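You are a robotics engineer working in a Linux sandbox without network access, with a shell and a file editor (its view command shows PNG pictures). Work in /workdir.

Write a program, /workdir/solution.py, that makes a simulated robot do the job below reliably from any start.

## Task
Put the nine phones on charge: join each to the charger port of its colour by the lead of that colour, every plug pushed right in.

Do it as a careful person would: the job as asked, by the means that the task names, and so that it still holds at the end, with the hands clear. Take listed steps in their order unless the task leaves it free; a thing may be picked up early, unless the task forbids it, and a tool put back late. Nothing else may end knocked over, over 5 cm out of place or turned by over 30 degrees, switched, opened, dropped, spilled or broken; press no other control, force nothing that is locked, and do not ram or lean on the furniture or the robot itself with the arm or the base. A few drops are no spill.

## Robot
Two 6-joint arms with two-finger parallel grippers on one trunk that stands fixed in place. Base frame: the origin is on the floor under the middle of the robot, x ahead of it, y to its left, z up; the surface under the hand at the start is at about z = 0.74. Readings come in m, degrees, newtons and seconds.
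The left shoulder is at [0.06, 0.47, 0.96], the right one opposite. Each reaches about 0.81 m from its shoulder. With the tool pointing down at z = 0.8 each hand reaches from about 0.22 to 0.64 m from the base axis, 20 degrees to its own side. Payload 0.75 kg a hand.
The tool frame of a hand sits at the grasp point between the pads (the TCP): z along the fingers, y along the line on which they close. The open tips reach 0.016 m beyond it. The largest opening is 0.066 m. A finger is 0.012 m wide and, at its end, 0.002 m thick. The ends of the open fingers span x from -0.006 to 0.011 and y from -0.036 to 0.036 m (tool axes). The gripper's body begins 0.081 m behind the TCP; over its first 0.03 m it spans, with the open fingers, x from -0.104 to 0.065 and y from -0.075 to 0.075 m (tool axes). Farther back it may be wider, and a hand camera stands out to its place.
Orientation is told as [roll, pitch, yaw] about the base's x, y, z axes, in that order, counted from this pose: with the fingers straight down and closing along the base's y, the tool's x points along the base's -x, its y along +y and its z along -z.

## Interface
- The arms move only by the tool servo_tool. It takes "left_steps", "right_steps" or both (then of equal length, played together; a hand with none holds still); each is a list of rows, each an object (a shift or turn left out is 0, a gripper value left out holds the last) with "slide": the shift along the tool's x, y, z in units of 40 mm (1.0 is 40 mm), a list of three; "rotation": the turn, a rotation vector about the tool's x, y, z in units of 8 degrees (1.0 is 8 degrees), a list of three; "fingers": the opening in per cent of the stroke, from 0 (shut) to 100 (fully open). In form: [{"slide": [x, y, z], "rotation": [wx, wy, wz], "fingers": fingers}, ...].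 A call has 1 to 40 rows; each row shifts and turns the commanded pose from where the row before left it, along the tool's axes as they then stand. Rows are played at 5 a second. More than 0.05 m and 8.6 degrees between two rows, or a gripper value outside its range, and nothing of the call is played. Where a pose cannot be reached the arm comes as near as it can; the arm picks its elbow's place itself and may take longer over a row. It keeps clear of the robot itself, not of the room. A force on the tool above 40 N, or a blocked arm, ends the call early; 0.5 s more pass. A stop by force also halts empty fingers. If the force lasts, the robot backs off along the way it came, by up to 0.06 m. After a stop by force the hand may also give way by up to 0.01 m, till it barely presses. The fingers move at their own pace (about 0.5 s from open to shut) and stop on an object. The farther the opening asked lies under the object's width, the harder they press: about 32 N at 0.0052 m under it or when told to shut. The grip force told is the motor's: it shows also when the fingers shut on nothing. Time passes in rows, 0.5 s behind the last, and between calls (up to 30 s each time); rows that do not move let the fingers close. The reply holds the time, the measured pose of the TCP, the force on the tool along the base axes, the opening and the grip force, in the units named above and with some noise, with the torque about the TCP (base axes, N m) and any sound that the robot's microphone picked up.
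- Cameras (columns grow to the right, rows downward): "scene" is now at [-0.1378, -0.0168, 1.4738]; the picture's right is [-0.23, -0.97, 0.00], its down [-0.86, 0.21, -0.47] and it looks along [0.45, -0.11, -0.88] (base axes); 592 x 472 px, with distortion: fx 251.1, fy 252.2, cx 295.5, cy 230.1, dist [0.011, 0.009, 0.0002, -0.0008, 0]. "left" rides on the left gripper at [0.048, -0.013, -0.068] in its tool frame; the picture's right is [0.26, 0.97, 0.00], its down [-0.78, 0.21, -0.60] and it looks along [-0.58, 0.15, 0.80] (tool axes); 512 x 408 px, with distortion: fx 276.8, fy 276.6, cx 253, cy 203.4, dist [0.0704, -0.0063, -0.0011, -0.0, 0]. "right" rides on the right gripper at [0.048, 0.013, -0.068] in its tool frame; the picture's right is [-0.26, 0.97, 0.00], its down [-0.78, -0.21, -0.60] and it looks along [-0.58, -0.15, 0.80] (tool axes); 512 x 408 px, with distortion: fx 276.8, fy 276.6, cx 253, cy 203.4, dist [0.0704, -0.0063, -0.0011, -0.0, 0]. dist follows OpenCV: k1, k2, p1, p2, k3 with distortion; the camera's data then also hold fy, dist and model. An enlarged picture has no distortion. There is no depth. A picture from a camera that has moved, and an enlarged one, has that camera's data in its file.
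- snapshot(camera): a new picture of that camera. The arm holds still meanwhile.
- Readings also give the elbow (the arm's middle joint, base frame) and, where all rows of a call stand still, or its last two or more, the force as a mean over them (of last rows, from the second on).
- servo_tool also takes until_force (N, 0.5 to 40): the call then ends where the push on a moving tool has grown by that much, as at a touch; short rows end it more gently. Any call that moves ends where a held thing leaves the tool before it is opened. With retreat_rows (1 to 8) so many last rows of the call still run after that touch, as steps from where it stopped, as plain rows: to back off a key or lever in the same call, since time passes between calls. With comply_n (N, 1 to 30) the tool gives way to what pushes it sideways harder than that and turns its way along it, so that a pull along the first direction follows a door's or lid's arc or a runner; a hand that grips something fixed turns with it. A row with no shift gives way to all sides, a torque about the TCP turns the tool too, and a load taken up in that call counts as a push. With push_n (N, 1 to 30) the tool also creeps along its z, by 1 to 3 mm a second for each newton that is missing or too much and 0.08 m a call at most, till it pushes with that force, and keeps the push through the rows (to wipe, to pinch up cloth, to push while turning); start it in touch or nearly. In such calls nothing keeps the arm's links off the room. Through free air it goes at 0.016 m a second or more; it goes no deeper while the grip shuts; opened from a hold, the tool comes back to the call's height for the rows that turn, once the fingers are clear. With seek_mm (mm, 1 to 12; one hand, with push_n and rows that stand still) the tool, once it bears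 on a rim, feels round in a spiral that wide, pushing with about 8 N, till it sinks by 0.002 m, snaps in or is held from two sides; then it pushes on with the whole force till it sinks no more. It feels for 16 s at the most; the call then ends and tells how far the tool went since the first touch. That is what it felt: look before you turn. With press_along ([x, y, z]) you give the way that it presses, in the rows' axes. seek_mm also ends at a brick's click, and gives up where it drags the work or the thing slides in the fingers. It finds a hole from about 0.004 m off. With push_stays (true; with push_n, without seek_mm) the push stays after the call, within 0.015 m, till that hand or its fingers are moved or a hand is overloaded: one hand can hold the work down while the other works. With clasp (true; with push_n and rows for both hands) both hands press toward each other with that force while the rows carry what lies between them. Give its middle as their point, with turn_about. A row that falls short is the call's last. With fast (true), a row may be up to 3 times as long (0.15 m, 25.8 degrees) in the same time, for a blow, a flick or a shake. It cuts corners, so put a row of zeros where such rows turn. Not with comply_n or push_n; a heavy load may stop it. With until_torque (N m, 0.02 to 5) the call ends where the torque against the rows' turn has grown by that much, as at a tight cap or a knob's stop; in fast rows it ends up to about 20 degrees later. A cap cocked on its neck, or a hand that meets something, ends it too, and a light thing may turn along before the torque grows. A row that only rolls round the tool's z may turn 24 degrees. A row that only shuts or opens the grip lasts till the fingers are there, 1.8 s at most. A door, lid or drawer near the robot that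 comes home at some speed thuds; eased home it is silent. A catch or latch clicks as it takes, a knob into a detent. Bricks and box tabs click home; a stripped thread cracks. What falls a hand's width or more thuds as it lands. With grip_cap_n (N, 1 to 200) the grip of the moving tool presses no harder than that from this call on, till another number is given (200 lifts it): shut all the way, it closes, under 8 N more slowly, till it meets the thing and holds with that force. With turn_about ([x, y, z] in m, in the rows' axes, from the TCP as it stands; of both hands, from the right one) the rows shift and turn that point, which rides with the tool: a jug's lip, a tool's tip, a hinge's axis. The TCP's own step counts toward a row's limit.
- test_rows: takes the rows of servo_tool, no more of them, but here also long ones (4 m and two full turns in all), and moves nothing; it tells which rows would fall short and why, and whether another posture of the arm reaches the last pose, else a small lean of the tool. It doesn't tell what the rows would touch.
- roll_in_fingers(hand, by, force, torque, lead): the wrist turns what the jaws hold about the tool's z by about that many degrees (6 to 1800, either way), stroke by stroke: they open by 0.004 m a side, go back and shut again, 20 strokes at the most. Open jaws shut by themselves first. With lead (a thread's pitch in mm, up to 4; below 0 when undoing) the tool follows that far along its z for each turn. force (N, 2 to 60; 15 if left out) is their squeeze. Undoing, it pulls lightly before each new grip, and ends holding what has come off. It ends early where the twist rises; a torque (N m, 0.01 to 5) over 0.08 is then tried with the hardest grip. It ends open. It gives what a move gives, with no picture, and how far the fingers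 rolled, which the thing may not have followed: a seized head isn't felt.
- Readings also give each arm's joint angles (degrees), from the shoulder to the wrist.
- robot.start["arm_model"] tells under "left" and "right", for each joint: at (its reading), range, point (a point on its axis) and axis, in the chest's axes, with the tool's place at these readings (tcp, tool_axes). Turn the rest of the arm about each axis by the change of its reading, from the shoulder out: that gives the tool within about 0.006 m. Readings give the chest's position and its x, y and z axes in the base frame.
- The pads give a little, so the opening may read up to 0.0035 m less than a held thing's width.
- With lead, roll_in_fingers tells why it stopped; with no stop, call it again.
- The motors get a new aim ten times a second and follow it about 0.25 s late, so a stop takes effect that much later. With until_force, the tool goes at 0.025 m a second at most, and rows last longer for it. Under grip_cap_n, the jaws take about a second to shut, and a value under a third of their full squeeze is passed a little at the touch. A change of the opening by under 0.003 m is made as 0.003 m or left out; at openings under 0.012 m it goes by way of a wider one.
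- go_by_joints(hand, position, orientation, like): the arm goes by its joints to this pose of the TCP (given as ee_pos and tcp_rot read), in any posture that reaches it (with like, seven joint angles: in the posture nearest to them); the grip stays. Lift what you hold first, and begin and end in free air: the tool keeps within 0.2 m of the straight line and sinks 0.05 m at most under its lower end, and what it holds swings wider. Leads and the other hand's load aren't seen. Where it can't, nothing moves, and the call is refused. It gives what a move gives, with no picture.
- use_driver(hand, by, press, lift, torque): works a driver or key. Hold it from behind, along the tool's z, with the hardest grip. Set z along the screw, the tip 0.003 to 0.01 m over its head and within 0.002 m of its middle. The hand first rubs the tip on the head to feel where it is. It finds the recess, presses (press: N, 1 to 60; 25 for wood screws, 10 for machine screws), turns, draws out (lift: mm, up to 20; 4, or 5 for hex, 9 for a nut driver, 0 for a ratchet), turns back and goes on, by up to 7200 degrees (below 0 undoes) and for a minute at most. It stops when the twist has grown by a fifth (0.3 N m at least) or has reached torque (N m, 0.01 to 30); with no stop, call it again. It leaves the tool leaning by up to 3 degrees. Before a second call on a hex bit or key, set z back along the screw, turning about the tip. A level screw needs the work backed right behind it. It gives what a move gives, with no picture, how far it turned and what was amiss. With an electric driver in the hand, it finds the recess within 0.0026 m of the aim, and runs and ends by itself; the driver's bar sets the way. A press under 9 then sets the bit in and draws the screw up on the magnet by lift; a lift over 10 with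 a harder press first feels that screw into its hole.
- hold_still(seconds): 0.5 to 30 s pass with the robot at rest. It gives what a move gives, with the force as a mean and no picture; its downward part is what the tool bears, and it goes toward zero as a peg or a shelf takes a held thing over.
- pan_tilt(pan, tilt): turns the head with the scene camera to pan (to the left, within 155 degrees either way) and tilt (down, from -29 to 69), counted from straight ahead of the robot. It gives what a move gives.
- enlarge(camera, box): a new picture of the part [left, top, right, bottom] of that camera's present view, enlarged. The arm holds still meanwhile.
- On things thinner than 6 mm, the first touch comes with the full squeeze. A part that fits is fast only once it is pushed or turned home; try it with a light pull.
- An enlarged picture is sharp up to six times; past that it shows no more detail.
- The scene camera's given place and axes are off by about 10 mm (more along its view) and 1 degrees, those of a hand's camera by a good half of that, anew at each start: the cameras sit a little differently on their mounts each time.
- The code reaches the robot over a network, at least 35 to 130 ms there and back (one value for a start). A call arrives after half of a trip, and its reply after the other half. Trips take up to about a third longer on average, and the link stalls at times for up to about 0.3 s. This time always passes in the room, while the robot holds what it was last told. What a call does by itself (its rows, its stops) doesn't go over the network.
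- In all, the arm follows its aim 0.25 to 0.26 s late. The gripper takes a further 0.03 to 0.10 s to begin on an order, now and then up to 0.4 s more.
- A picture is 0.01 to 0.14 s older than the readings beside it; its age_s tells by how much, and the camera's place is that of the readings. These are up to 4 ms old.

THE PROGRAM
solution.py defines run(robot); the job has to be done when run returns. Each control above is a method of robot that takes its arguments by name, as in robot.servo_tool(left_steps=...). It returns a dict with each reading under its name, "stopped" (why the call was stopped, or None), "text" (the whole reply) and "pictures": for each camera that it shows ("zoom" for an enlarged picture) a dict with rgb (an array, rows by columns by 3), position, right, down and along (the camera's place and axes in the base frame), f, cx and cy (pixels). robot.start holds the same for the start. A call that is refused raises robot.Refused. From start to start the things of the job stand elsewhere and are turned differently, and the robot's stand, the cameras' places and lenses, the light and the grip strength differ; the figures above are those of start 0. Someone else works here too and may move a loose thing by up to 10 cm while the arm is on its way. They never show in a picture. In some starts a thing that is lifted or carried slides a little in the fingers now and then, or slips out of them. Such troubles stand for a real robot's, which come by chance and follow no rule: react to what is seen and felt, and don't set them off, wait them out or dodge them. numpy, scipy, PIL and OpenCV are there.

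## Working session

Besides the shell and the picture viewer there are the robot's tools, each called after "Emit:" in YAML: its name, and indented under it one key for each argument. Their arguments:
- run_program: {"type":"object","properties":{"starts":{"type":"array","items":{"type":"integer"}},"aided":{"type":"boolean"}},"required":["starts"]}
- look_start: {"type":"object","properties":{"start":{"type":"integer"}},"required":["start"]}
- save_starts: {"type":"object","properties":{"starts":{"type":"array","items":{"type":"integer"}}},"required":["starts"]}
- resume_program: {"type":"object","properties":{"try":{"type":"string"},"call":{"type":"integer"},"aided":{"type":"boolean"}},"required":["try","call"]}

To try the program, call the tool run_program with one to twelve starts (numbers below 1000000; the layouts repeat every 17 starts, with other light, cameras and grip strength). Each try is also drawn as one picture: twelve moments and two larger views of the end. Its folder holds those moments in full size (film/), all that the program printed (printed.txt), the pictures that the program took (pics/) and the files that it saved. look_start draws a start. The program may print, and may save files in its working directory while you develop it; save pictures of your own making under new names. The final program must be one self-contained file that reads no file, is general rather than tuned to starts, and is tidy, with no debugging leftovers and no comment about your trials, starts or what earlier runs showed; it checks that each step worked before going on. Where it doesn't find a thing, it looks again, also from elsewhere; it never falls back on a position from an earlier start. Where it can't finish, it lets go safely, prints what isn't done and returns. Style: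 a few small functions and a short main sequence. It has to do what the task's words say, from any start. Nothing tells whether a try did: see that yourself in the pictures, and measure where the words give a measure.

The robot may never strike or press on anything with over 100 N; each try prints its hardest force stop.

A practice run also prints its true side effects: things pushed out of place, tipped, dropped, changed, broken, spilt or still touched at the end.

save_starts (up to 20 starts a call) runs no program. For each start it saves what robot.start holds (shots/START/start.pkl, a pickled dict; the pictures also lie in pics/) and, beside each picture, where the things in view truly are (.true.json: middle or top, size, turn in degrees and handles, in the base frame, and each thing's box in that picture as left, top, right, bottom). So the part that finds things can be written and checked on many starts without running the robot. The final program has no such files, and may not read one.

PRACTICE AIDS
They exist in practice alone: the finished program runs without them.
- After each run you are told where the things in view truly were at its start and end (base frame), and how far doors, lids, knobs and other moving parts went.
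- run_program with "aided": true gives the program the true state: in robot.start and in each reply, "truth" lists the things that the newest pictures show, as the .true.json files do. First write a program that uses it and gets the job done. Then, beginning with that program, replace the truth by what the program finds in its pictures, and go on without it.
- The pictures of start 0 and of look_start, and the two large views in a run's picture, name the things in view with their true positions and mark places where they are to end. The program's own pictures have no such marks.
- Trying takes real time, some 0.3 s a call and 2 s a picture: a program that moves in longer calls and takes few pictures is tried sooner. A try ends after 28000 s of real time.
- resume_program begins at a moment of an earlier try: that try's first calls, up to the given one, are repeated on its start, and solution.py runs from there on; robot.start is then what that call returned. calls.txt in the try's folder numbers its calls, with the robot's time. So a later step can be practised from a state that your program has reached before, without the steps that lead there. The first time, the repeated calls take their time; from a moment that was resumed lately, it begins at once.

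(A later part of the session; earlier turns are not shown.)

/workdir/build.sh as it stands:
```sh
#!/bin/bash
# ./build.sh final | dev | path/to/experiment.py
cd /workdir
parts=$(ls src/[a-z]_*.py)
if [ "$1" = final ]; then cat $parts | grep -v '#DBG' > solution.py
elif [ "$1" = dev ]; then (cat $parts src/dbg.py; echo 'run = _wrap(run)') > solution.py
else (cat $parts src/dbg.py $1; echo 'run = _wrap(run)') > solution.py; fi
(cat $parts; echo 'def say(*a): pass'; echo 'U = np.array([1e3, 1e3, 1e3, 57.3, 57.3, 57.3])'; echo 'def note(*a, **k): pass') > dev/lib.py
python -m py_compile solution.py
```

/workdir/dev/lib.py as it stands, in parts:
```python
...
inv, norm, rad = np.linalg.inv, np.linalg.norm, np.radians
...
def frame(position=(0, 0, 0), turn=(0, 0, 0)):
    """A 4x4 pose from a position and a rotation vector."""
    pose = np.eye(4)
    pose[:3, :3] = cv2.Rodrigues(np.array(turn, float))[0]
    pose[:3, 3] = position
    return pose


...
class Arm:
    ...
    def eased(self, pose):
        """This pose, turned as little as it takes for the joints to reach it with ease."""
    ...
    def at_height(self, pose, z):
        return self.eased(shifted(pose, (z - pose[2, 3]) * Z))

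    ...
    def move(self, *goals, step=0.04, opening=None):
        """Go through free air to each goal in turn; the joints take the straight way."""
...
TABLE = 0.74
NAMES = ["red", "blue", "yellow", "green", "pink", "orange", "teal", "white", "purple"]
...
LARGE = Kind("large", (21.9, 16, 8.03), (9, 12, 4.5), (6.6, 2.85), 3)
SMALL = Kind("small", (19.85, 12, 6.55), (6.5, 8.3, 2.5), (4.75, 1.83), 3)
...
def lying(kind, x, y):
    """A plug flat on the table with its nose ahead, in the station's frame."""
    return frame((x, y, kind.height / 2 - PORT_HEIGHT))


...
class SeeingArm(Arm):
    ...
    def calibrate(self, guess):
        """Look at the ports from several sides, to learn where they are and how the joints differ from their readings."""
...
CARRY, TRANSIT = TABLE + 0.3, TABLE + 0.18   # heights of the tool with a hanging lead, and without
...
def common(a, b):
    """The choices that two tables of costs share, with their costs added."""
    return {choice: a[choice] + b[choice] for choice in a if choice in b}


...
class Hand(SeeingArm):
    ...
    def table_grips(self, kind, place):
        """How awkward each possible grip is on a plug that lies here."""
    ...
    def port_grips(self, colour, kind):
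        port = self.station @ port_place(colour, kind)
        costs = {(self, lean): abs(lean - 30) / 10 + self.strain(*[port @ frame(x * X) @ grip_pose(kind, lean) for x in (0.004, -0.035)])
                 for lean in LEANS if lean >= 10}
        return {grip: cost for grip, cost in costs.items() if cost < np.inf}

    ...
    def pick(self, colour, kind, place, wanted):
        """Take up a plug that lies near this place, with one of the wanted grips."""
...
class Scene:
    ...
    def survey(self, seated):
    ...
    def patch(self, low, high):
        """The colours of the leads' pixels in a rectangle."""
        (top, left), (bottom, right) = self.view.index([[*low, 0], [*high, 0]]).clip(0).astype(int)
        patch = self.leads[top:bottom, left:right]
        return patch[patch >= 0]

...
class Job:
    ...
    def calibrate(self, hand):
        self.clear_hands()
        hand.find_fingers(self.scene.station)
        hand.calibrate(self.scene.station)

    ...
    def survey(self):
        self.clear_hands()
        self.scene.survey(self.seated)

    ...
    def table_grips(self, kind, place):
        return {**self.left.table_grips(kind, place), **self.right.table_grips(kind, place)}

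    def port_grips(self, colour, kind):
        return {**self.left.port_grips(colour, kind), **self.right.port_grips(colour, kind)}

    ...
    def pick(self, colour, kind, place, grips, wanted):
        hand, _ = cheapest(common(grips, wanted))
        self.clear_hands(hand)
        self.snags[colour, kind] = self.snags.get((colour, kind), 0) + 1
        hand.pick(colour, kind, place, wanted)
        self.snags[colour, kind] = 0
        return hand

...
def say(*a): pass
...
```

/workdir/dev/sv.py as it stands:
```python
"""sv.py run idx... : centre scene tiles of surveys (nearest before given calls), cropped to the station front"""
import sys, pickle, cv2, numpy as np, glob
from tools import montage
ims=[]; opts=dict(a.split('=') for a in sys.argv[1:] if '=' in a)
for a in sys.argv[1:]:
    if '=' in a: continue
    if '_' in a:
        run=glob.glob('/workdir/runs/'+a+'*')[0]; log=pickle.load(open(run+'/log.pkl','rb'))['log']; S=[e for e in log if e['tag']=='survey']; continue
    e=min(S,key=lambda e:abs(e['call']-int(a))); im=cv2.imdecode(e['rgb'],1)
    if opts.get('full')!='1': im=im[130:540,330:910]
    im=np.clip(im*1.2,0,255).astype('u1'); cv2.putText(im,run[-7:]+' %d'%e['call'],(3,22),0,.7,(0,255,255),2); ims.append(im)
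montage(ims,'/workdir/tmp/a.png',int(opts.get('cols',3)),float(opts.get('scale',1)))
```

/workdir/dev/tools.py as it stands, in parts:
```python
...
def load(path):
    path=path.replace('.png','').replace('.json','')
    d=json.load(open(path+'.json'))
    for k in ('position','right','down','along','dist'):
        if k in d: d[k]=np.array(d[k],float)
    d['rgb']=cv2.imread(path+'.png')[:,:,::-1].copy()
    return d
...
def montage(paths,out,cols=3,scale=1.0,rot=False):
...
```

View /workdir/tmp/a.png

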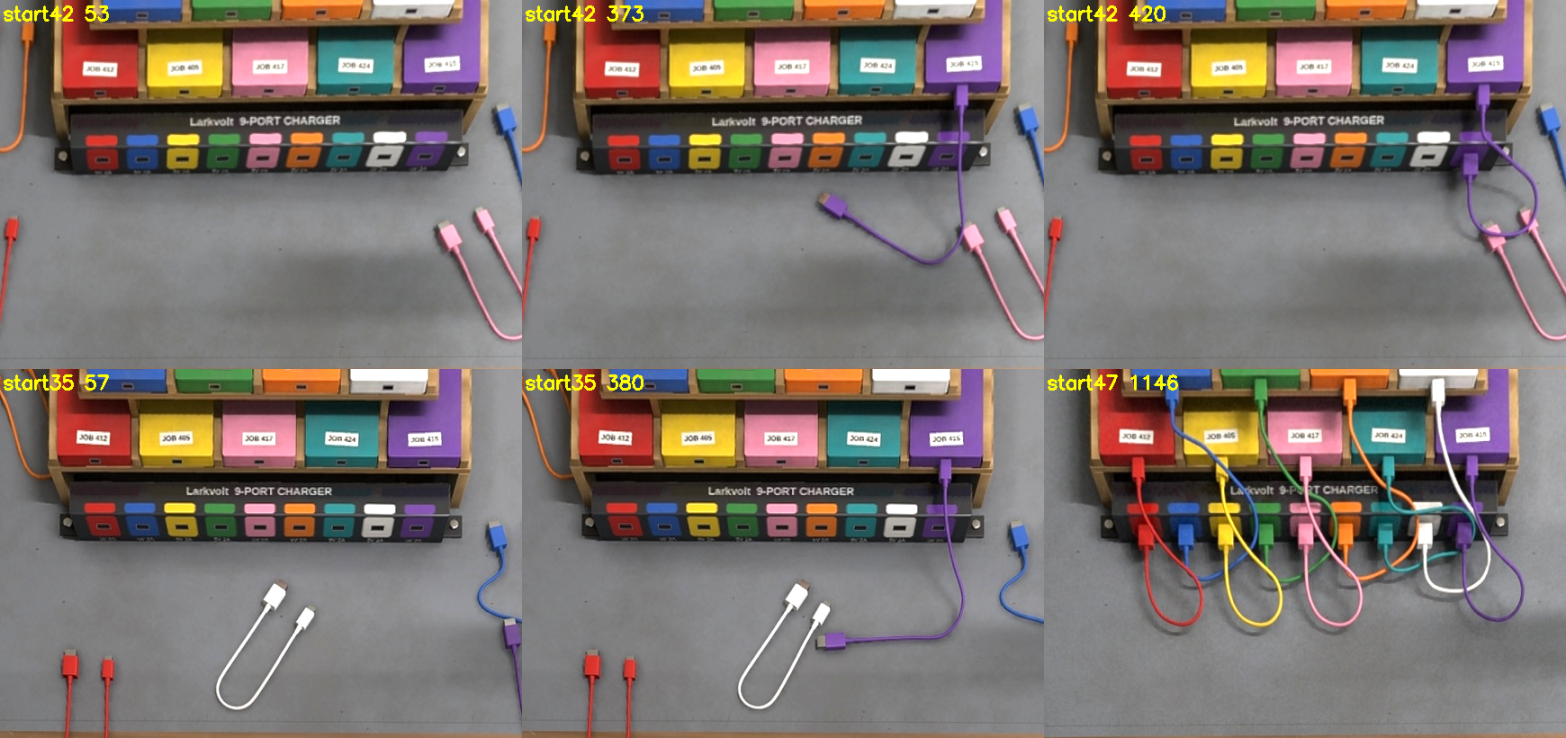

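```bash
cd /workdir; cat > dev/e14.py <<'E'

VARIANTS = [
 [(.04,0,.19,0),(0,0,.055,0)],
 [(.04,0,.19,0),(0,0,.02,0),(0,0,.055,0)],
 [(.07,0,.19,0),(-.04,0,.06,0),(0,0,.055,0)],
 [(.07,0,.21,0),(-.05,0,.12,0),(-.04,0,.04,0),(0,0,.055,0)],
 [(.04,-.08,.19,0),(0,0,.055,0)],
 [(.07,-.07,.19,0),(-.02,0,.055,0),(0,0,.055,0)],
 [(.07,-.05,.21,0),(.0,-.05,.14,0),(-.03,0.01,.055,0),(0,0,.055,0)],
 [(.04,0,.19,-40),(-.01,0,.10,-30),(0,0,.055,0)],
 [(.07,-.03,.19,-40),(-.02,0,.09,-30),(0,0,.055,0)],
 [(.07,-.04,.21,0),(0,.03,.10,0),(0,0,.055,0)],
]
def tail(robot, h, colour, tag):
    r = robot.snapshot(camera='scene')
    t = [x for x in r['truth'] if x['name'] == NAMES[colour] + ' large plug']
    if t:
        t = t[0]; say(tag, (np.array(t['centre']) - (h.pose @ h.held)[:3, 3]) * [1e3, 1e3, 0] + [0, 0, (t['centre'][2] - TABLE) * 1e3], 'heading', (t['yaw'] + 270) % 360 - 180, 'tilt', t['tilt'])
    else: say(tag, 'hidden')

def run(robot):
    job = Job(robot); h = job.right
    job.calibrate(h); job.left.station = h.station.copy()
    job.left.table_grips = job.left.port_grips = lambda *a: {}
    job.survey()
    order = list(np.roll([1, 4, 3], int(abs(robot.start['left_ee_pos'][1]) * 1e4) % 3))
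    for colour in order:
        plugs = job.scene.plugs(colour, [SMALL, LARGE])
        if SMALL in plugs and common(h.table_grips(SMALL, plugs[SMALL]), h.port_grips(7, SMALL)): break
    say('colour', NAMES[colour])
    h = job.pick(colour, SMALL, plugs[SMALL], h.table_grips(SMALL, plugs[SMALL]), h.port_grips(7, SMALL))
    free = min(np.arange(-.2, -.05, .02), key=lambda y: len(job.scene.patch((-.2, y - .02), (0, y + .15))))
    place = lying(SMALL, -.04, free)
    def at(dx, dy, z, turn):
        return h.eased(h.station @ frame((dx, dy, z)) @ place @ frame(turn=rad(turn) * Z) @ inv(h.held))
    h.move(h.at_height(h.pose, TABLE + 0.12), h.at_height(h.pose, CARRY), at(.04, 0, .28, 0))
    for z in (.28, .23, .2, .18, .16, .14, .12, .09):
        h.move(at(.04, 0, z, 0), step=.02); tail(robot, h, colour, 'hang %.2f' % z)
    for k, v in enumerate(VARIANTS):
        h.move(h.at_height(h.pose, CARRY), at(v[0][0], v[0][1], .28, v[0][3]), at(*v[0]))
        h.move(*[at(*w) for w in v[1:]], step=.02)
        tail(robot, h, colour, 'V%d' % k)
E
./build.sh dev/e14.py
```

```text
(no output)
```

Emit:
run_program:
  starts: [35,42,47]
  aided: true

```text
start 35: the program ran to its end; ended at 107 s after 88 calls; force stops 0; side effects: ch green lead c is still touched; picture: runs/023_start35/film.png
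truly, at the start (base frame, m): red charging lead middle [0.256, 0.225, 0.742]; red large plug middle [0.336, 0.243, 0.744], turned -92.0 degrees; red small plug middle [0.332, 0.201, 0.743], turned -92.0 degrees; blue charging lead middle [0.425, -0.268, 0.742]; blue large plug middle [0.484, -0.236, 0.744], turned -74.0 degrees; blue small plug middle [0.493, -0.277, 0.743], turned -74.0 degrees; yellow charging lead middle [0.317, 0.405, 0.742]; yellow large plug middle [0.392, 0.438, 0.744], turned -81.0 degrees; yellow small plug middle [0.397, 0.396, 0.743], turned -81.0 degrees; green charging lead middle [0.449, -0.407, 0.742]; green large plug middle [0.523, -0.372, 0.744], turned -79.0 degrees; green small plug middle [0.529, -0.414, 0.743], turned -79.0 degrees; pink charging lead middle [0.307, -0.14, 0.742]; pink large plug middle [0.385, -0.114, 0.744], turned -86.0 degrees; pink small plug middle [0.385, -0.156, 0.743], turned -86.0 degrees; orange charging lead middle [0.603, 0.286, 0.742]
truly, at the end (base frame, m): red charging lead middle [0.256, 0.225, 0.742]; red large plug middle [0.336, 0.243, 0.744], turned -92.0 degrees; red small plug middle [0.332, 0.201, 0.743], turned -92.0 degrees; blue charging lead middle [0.425, -0.268, 0.742]; blue large plug middle [0.484, -0.236, 0.744], turned -74.0 degrees; blue small plug middle [0.493, -0.277, 0.743], turned -74.0 degrees; yellow charging lead middle [0.317, 0.405, 0.742]; yellow large plug middle [0.392, 0.438, 0.744], turned -81.0 degrees; yellow small plug middle [0.397, 0.396, 0.743], turned -81.0 degrees; green charging lead middle [0.359, -0.076, 0.764]; green large plug middle [0.433, -0.119, 0.749], turned 52.0 degrees; green small plug middle [0.426, -0.072, 0.796], turned -90.0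 degrees; pink charging lead middle [0.307, -0.14, 0.742]; pink large plug middle [0.385, -0.114, 0.744], turned -86.0 degrees; pink small plug middle [0.385, -0.156, 0.743], turned -86.0 degrees; orange charging lead middle [0.603, 0.286, 0.742]

start 42: the program ran to its end; ended at 102 s after 84 calls; force stops 0; side effects: ch blue lead c is still touched; picture: runs/023_start42/film.png
truly, at the start (base frame, m): red charging lead middle [0.345, 0.186, 0.742]; red large plug middle [0.427, 0.194, 0.744], turned -99.0 degrees; red small plug middle [0.418, 0.153, 0.743], turned -99.0 degrees; blue charging lead middle [0.463, -0.43, 0.742]; blue large plug middle [0.531, -0.385, 0.744], turned -72.0 degrees; blue small plug middle [0.542, -0.426, 0.743], turned -72.0 degrees; yellow charging lead middle [0.263, 0.291, 0.742]; yellow large plug middle [0.344, 0.301, 0.744], turned -97.0 degrees; yellow small plug middle [0.336, 0.26, 0.743], turned -97.0 degrees; green charging lead middle [0.565, -0.586, 0.742]; green large plug middle [0.623, -0.529, 0.744], turned -60.0 degrees; green small plug middle [0.642, -0.566, 0.743], turned -60.0 degrees; pink charging lead middle [0.344, -0.381, 0.742]; pink large plug middle [0.405, -0.326, 0.744], turned -62.0 degrees; pink small plug middle [0.422, -0.364, 0.743], turned -62.0 degrees; orange charging lead middle [0.56, 0.164, 0.742]
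truly, at the end (base frame, m): red charging lead middle [0.345, 0.186, 0.742]; red large plug middle [0.427, 0.194, 0.744], turned -99.0 degrees; red small plug middle [0.418, 0.153, 0.743], turned -99.0 degrees; blue charging lead middle [0.354, -0.169, 0.763]; blue large plug middle [0.419, -0.209, 0.749], turned -134.0 degrees; blue small plug middle [0.425, -0.177, 0.796], turned -90.0 degrees; yellow charging lead middle [0.263, 0.291, 0.742]; yellow large plug middle [0.344, 0.301, 0.744], turned -97.0 degrees; yellow small plug middle [0.336, 0.26, 0.743], turned -97.0 degrees; green charging lead middle [0.565, -0.586, 0.742]; green large plug middle [0.623, -0.529, 0.744], turned -60.0 degrees; green small plug middle [0.642, -0.566, 0.743], turned -60.0 degrees; pink charging lead middle [0.344, -0.381, 0.742]; pink large plug middle [0.405, -0.326, 0.744], turned -62.0 degrees; pink small plug middle [0.422, -0.364, 0.743], turned -62.0 degrees; orange charging lead middle [0.56, 0.164, 0.742]

start 47: the program ran to its end; ended at 113 s after 86 calls; force stops 0; side effects: ch pink lead c is still touched; picture: runs/023_start47/film.png
truly, at the start (base frame, m): red charging lead middle [0.252, 0.208, 0.742]; red large plug middle [0.334, 0.212, 0.744], turned -102.0 degrees; red small plug middle [0.322, 0.171, 0.743], turned -102.0 degrees; blue charging lead middle [0.465, -0.363, 0.742]; blue large plug middle [0.53, -0.313, 0.744], turned -67.0 degrees; blue small plug middle [0.543, -0.35, 0.743], turned -65.0 degrees; yellow charging lead middle [0.331, 0.355, 0.742]; yellow large plug middle [0.386, 0.415, 0.744], turned -57.0 degrees; yellow small plug middle [0.407, 0.379, 0.743], turned -57.0 degrees; green charging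 lead middle [0.601, -0.375, 0.742]; green large plug middle [0.682, -0.364, 0.744], turned -97.0 degrees; green small plug middle [0.674, -0.405, 0.743], turned -97.0 degrees; pink charging lead middle [0.263, -0.265, 0.742]; pink large plug middle [0.331, -0.219, 0.744], turned -71.0 degrees; pink small plug middle [0.343, -0.259, 0.743], turned -71.0 degrees; orange charging lead middle [0.519, 0.244, 0.742]
truly, at the end (base frame, m): red charging lead middle [0.252, 0.208, 0.742]; red large plug middle [0.334, 0.212, 0.744], turned -102.0 degrees; red small plug middle [0.322, 0.171, 0.743], turned -102.0 degrees; blue charging lead middle [0.465, -0.363, 0.742]; blue large plug middle [0.53, -0.313, 0.744], turned -67.0 degrees; blue small plug middle [0.543, -0.35, 0.743], turned -65.0 degrees; yellow charging lead middle [0.331, 0.355, 0.742]; yellow large plug middle [0.386, 0.415, 0.744], turned -57.0 degrees; yellow small plug middle [0.407, 0.379, 0.743], turned -57.0 degrees; green charging lead middle [0.601, -0.375, 0.742]; green large plug middle [0.682, -0.364, 0.744], turned -97.0 degrees; pink charging lead middle [0.342, -0.164, 0.78]; pink large plug middle [0.377, -0.214, 0.749], turned 34.0 degrees; pink small plug middle [0.431, -0.179, 0.802], turned -90.0 degrees; orange charging lead middle [0.519, 0.244, 0.742]; orange large plug middle [0.576, 0.301, 0.744], turned -56.0 degrees
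```

```bash
cd /workdir; for s in 35 42 47; do grep -E "colour|hang|V[0-9]|real" runs/023_start$s/log.txt; done; cd dev; python - <<'E'
import pickle,cv2,numpy as np
from tools import montage
ims=[]
for s in (35,42):
    log=pickle.load(open('/workdir/runs/023_start%d/log.pkl'%s,'rb'))['log']
    P=[e for e in log if e['tag']=='pic' and e['cam']=='scene'][-18:]
    for k in (0,2,4,6,8,9,10,11,12,14):
        im=cv2.imdecode(P[k]['pic']['rgb'],1)[190:370,260:450]
        im=cv2.resize(im,None,fx=1.7,fy=1.7,interpolation=cv2.INTER_CUBIC); cv2.putText(im,str(k-8),(3,22),0,.7,(0,255,255),2); ims.append(im)
montage(ims,'/workdir/tmp/a.png',5)
E
```

```text
30 colour green
44 hang 0.28 [-72.14  44.23  57.  ] heading 142.0 tilt 18
46 hang 0.23 [-75.48  28.57  20.  ] heading 124.0 tilt 19
48 hang 0.20 [-78.6   28.14  19.  ] heading 123.0 tilt 31
50 hang 0.18 [-80.89  25.48  19.  ] heading 120.0 tilt 39
52 hang 0.16 [-81.27  26.32  17.  ] heading 113.0 tilt 46
54 hang 0.14 [-82.31  24.77  15.  ] heading 99.0 tilt 56
56 hang 0.12 [-83.54  22.    13.  ] heading 84.0 tilt 65
58 hang 0.09 [-84.1   21.51  12.  ] heading 68.0 tilt 74
61 V0 [-33.96  -6.01   8.  ] heading -25.0 tilt 90
64 V1 [-22.69  25.37   9.  ] heading 6.0 tilt 90
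67 V2 [-16.21  18.88   9.  ] heading 0.0 tilt 90
70 V3 [-17.46  10.26   9.  ] heading -11.0 tilt 90
73 V4 [-36.79 -70.87   9.  ] heading 7.0 tilt 86
76 V5 [  36.9  -123.34   12.  ] heading 139.0 tilt 91
79 V6 [-24.73 -15.73   8.  ] heading -19.0 tilt 90
82 V7 [ 2.27 30.71  9.  ] heading -17.0 tilt 88
85 V8 [-20.06  -7.74   9.  ] heading -35.0 tilt 90
88 V9 [ -7.67 -56.52   9.  ] heading 142.0 tilt 90
88 real 207 cpu 4
28 colour blue
40 hang 0.28 [-82.43 -29.08  49.  ] heading 141.0 tilt 6
42 hang 0.23 [-57.86  25.97  20.  ] heading 126.0 tilt 24
44 hang 0.20 [-60.67  24.79  19.  ] heading 125.0 tilt 34
46 hang 0.18 [-62.08  24.33  18.  ] heading 120.0 tilt 44
48 hang 0.16 [-64.3  23.9  16. ] heading 111.0 tilt 51
50 hang 0.14 [-64.88  25.31  14.  ] heading 95.0 tilt 61
52 hang 0.12 [-62.3   27.95  12.  ] heading 70.0 tilt 70
54 hang 0.09 [-49.43  39.78  10.  ] heading 35.0 tilt 81
57 V0 [-61.58   2.95   8.  ] heading -9.0 tilt 90
60 V1 [-26.8   32.76   9.  ] heading 15.0 tilt 90
63 V2 [-32.16  32.84   9.  ] heading 13.0 tilt 90
66 V3 [ 0.97 16.12  9.  ] heading 4.0 tilt 90
69 V4 [-56.95 -63.53   9.  ] heading 121.0 tilt 90
72 V5 [-29.15 -61.51   8.  ] heading -42.0 tilt 90
75 V6 [-38.91 -81.98   8.  ] heading 144.0 tilt 90
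78 V7 [-7.86 27.77  9.  ] heading -19.0 tilt 90
81 V8 [43.28 35.01 46.  ] heading -24.0 tilt 105
84 V9 [-19.41 -34.81   9.  ] heading -44.0 tilt 90
84 real 209 cpu 3
30 colour pink
42 hang 0.28 [-102.34   -4.01   53.  ] heading 169.0 tilt 6
44 hang 0.23 [-86.16  14.89  20.  ] heading 147.0 tilt 7
46 hang 0.20 [-89.69  14.28  20.  ] heading 145.0 tilt 17
48 hang 0.18 [-91.42  14.39  20.  ] heading 137.0 tilt 26
50 hang 0.16 [-92.68  14.09  19.  ] heading 127.0 tilt 33
52 hang 0.14 [-92.7   15.74  18.  ] heading 115.0 tilt 40
54 hang 0.12 [-94.66  15.7   17.  ] heading 98.0 tilt 46
56 hang 0.09 [-93.06  20.    15.  ] heading 82.0 tilt 56
59 V0 [-27.25  39.05   9.  ] heading 2.0 tilt 90
62 V1 [ 6.44 29.01  9.  ] heading 1.0 tilt 90
65 V2 [-25.49  52.01   9.  ] heading 8.0 tilt 90
68 V3 [-13.53  33.82   9.  ] heading -3.0 tilt 90
71 V4 [ -6.11 -59.03   8.  ] heading -44.0 tilt 90
74 V5 [-9.43 22.74  9.  ] heading 2.0 tilt 90
77 V6 [-25.64 -17.67   9.  ] heading -45.0 tilt 90
80 V7 [ 8.34 66.29  9.  ] heading -3.0 tilt 90
83 V8 [38.42 58.85 45.  ] heading -23.0 tilt 109
86 V9 [-64.53 -25.06   9.  ] heading 125.0 tilt 90
86 real 212 cpu 4
```

View /workdir/tmp/a.png

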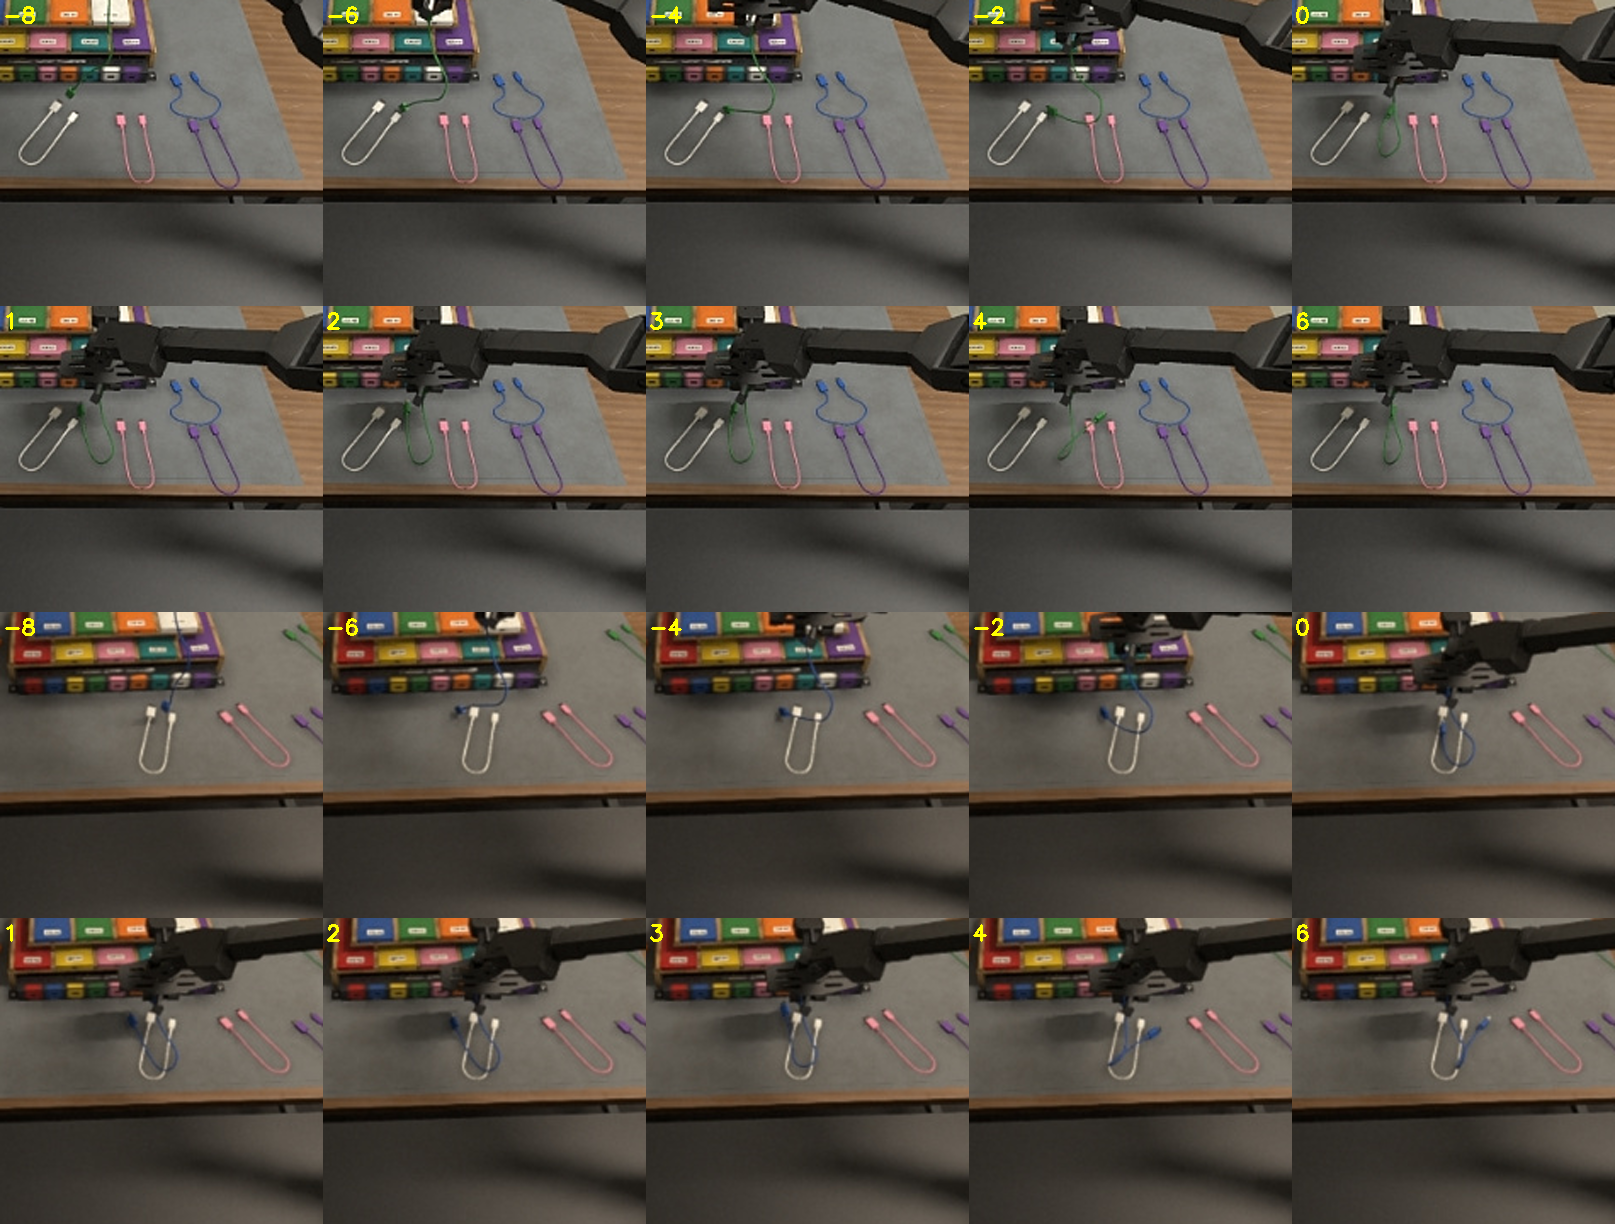

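```bash
cd /workdir; for s in 35 38 42 47; do echo "== $s"; grep -E "JOIN|TROUBLE|pop|STOPPED|MISSED" runs/021_start$s/log.txt | cut -c1-90 | awk '{ $1=$1; if ($2=="MISSED") {m++} else { if (m) printf("[%d missed] ", m); m=0; printf("%s | ", $0)} } END {print ""}' | sed 's/=== JOIN/\nJOIN/g; s/TROUBLE the//g; s/plug //g' | cut -c1-420; done
```

```text
== 35
71 
JOIN red 24.4 80.3 | 139 
JOIN blue 138.8 80.3 | [3 missed] 287 
JOIN yellow 267.3 169.4 | 296  left arm fell short | 297 
JOIN yellow 278.3 169.4 | 365 
JOIN green 337.7 169.4 | [1 missed] 478 
JOIN pink 444.9 370.3 | 524  pink small is not where it was | 525 
JOIN pink 498.1 488.2 | 560 
JOIN orange 528.7 488.2 | [4 missed] 681  orange small does not go in | 687 
JOIN orange 574.9 650.9 | 701  orange small is not in the fingers | 704 
JOIN orange 574.9 670.6 | [4 missed] 787  orange small does not go in | 793 
JOIN orange 574.9 745.4 | [4 missed] 876  orange small does not go in | 882 
JOIN orange 574.9 820.5 | [4 missed] 965  orange small does not go in | 971 
JOIN teal 574.9 896.8 | 1055  teal lead cannot be brought to its port | 1056 
JOIN teal 996.0 896.8 | 1134  teal lead cannot be brought to its port | 1135 
JOIN teal 1083.7 896.8 | 1215  teal lead cannot be brought to its port | 1216 
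JOIN teal 1173.9 896.8 | 1296  teal lead cannot be brought to its port | 1297 
JOIN teal 1264.3 896.8 | 1379  teal lead cannot be brought to its port | 1380 
JOIN white 1353.0 896.8 | [4 missed] 1497  white small does not go in | 1503 
JOIN white 1353.0 1459.4 | [4 missed] 1586  white small does not go in | 1592 
JOIN white 1353.0 1533.0 | [4 missed] 1673  white small does not go in | 1679 
JOIN white 1353.0 1603.9 | [4 missed] 1762  white small does not go in | 1768 
JOIN white 1353.0 1676.5 | [1 missed] 1806  white small sits badly in the fingers | 1812 
JOIN purple 1353.0 1717.5 | 1853  purple small is not where it was | 1854 
JOIN purple 1353.0 1755.6 | [1 missed] 1892  purple small sits badly in the fingers | 1898 
JOIN purple 1353.0 1797.2 | [4 missed] 1981  purple small does not go in | 1987 
JOIN purple 1353.0 1869.5 | 
== 38
110 
JOIN red 107.7 137.8 | [4 missed] 225  red small does not go in | 231 
JOIN red 238.4 137.8 | [4 missed] 312  red small does not go in | 318 
JOIN red 309.0 137.8 | [4 missed] 401  red small does not go in | 407 
JOIN red 382.0 137.8 | 439 
JOIN blue 408.3 137.8 | [4 missed] 578  blue small does not go in | 584 
JOIN blue 543.5 440.7 | [4 missed] 665  blue small does not go in | 671 
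JOIN blue 615.5 440.7 | [4 missed] 752  blue small does not go in | 758 
JOIN blue 688.9 440.7 | [4 missed] 839  blue small does not go in | 845 
JOIN blue 761.4 440.7 | [4 missed] 926  blue small does not go in | 932 
JOIN yellow 833.6 440.7 | [4 missed] 1050  yellow small does not go in | 1056 
JOIN yellow 939.8 440.7 | [4 missed] 1137  yellow small does not go in | 1143 
JOIN yellow 1013.0 440.7 | [4 missed] 1224  yellow small does not go in | 1230 
JOIN yellow 1085.4 440.7 | [4 missed] 1311  yellow small does not go in | 1317 
JOIN yellow 1158.0 440.7 | [4 missed] 1398  yellow small does not go in | 1404 
JOIN green 1230.8 440.7 | [4 missed] 1542  green small does not go in | 1548 
JOIN green 1364.1 1258.1 | [4 missed] 1629  green small does not go in | 1635 
JOIN green 1438.5 1258.1 | [4 missed] 1718  green small does not go in | 1724 
JOIN green 1514.8 1258.1 | [4 missed] 1807  green small does not go in | 1813 
JOIN green 1589.9 1258.1 | [4 missed] 1896  green small does not go in | 1902 
JOIN pink 1664.7 1258.1 | 1938 STOPPED stopped in row 2 (right hand): the arm was blocked; the commanded pose is now | 1939  right arm was stopped | 1940 TEXT 1699.2 heard: pop | stops so far: 1 | 1945 
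JOIN pink 1664.7 1709.0 | 2017  pink small sits badly in the fingers | 2023 
JOIN pink 1793.7 1737.5 | [4 missed] 2106  pink small does not go in | 2112 
JOIN pink 1869.3 1737.5 | [4 missed] 2195  pink small does not go in | 2201 
JOIN pink 1944.5 1737.5 | 2218  pink small sits badly in the fingers | 2224 
JOIN orange 1971.7 1737.5 | [6 missed] 2378  orange small does not go in | 2384 
JOIN orange 2038.8 2114.3 | [4 missed] 2467  orange small does not go in | 2473 
JOIN orange 2038.8 2190.0 | [4 missed] 2555  orange small does not go in | 2561 
JOIN orange 2038.8 2264.6 | [4 missed] 2643  orange small does not go in | 2649 
JOIN orange 2038.8 2341.1 | [4 missed] 2732  orange small does not go in | 2738 
JOIN teal 2038.8 2417.2 | [3 missed] 2869 
JOIN white 2038.8 2526.4 | [5 missed] 3004  white small does not go in | 3010 
JOIN white 2038.8 2647.3 | [4 missed] 3091  white small does not go in | 3097 
JOIN white 2038.8 2718.9 | [4 missed] 3180  white small does not go in | 3186 
JOIN white 2038.8 2792.2 | [4 missed] 3267  white small does not go in | 3273 
JOIN white 2038.8 2864.5 | [4 missed] 3354  white small does not go in | 3360 
JOIN purple 2038.8 2936.4 | 3376 STOPPED stopped in row 1 (right hand): the force on the tool passed its limit at 40 N | 3377  right arm was stopped | 3378 
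JOIN purple 2038.8 2952.1 | 3448  purple small is not where it was | 3449 
JOIN purple 2038.8 3028.8 | 3461  purple small is not where it was | 3462 
JOIN purple 2038.8 3038.7 | 3474  purple small is not where it was | 3475 
JOIN purple 2038.8 3048.7 | 3487  purple small is not where it was | 
== 42
45  left hand does not see the ports | 79  left hand does not see the ports | 113  left hand does not see the ports | 147  left hand does not see the ports | 181  left hand does not see the ports | 286 
JOIN red 253.3 281.7 | 314  port for the red large is not in view | 320 
JOIN red 314.6 281.7 | 348  port for the red large is not in view | 354 
JOIN red 347.7 281.7 | [1 missed] 494  red small is not where it was | 495 
JOIN red 494.8 440.9 | [4 missed] 582  red small does not go in | 588 
JOIN red 574.3 440.9 | [4 missed] 671  red small does not go in | 677 
JOIN blue 649.3 440.9 | 729  blue small is not in the fingers | 730 TEXT 698.7 heard: pop | 732 
JOIN blue 649.3 704.4 | 740  blue small is not where it was | 741 
JOIN blue 649.3 715.6 | 755  blue small is not in the fingers | 758 
JOIN blue 649.3 736.5 | 761 TROUBLE no grip fits | 761 
JOIN blue 649.3 736.5 | 764 TROUBLE no grip fits | 764 
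JOIN yellow 649.3 736.5 | 775  yellow large has moved | 776 
JOIN yellow 750.8 736.5 | 792 STOPPED stopped in row 1 (left hand): the force on the tool passed its limit at 40 N ( | 793  left arm was stopped | 794 
JOIN yellow 768.0 736.5 | 879  yellow lead cannot be brought to its port | 880 
JOIN yellow 874.9 736.5 | 912  yellow small is not where it was | 913 
JOIN yellow 910.1 736.5 | 976  yellow small is not where it was | 977 
JOIN green 938.9 979.9 | 1043  green small is not where it was | 1044 
JOIN green 938.9 1047.7 | 1058  green small is not in the fingers | 1061 
JOIN green 938.9 1067.2 | 1075  green small is not in the fingers | 1078 
JOIN green 938.9 1086.8 | 1092  green small is not in the fingers | 1095 
JOIN green 938.9 1106.6 | 1104 TEXT 1114.3 heard: pop | stops so far: 1, the hardest at 40 N | 1105 STOPPED stopped in row 1 (right hand): the force on the tool passed its limit at 40 N | 1106  right arm was stopped | 1107 
JOIN pink 938.9 1120.5 | 1175 
JOIN orange 938.9 1179.7 | 1217  orange small is not where it was | 1218 
JOIN orange 938.9 1224.1 | 1253 
JOIN teal 938.9 1256.2 | 1323 
JOIN white 938.9 1320.0 | 1394 
JOIN purple 938.9 1383.6 | 
== 47
175 
JOIN red 194.2 221.3 | 243 
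JOIN blue 279.6 221.3 | 306  blue small is not where it was | 307 
JOIN blue 347.9 308.4 | [1 missed] 357 
JOIN yellow 390.6 308.4 | [4 missed] 476  yellow small does not go in | 482 
JOIN yellow 501.2 308.4 | 517 
JOIN green 531.2 308.4 | 591 
JOIN pink 608.7 578.2 | 662 
JOIN orange 613.3 675.8 | [3 missed] 787 
JOIN teal 613.3 782.1 | 856 
JOIN white 613.3 845.0 | [1 missed] 943 
JOIN purple 613.3 924.8 | [4 missed] 1043  purple large does not go in | 1049 
JOIN purple 613.3 1017.6 | 1102  purple small sits badly in the fingers | 1108 
JOIN purple 613.3 1072.3 | 
```

```bash
cd /workdir/dev; python - <<'E'
import pickle
for r in ('021_start35','021_start38'):
    log=pickle.load(open('/workdir/runs/'+r+'/log.pkl','rb'))['log']; print(r,[e['call'] for e in log if e['tag']=='survey'])
E
python sv.py 021_start47 247 361 521 595 666 791 860 947 1052 cols=3 scale=0.9
```

```text
021_start35 [49, 52, 71, 74, 77, 143, 146, 167, 291, 294, 300, 303, 369, 372, 393, 482, 485, 528, 564, 567, 690, 707, 796, 885, 974, 977, 998, 1019, 1038, 1059, 1062, 1081, 1100, 1119, 1138, 1141, 1160, 1179, 1198, 1219, 1222, 1241, 1260, 1279, 1300, 1303, 1323, 1342, 1362, 1383, 1386, 1506, 1595, 1682, 1771, 1815, 1818, 1857, 1901, 1990, 2042]
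021_start38 [45, 48, 67, 70, 89, 110, 113, 116, 234, 321, 410, 443, 446, 467, 587, 674, 761, 848, 935, 938, 1059, 1146, 1233, 1320, 1407, 1410, 1429, 1551, 1638, 1727, 1816, 1905, 1908, 1948, 1951, 1972, 2026, 2115, 2204, 2227, 2230, 2387, 2476, 2564, 2652, 2741, 2744, 2873, 2876, 3013, 3100, 3189, 3276, 3363, 3366, 3381, 3384, 3408, 3452, 3465, 3478, 3491]
```

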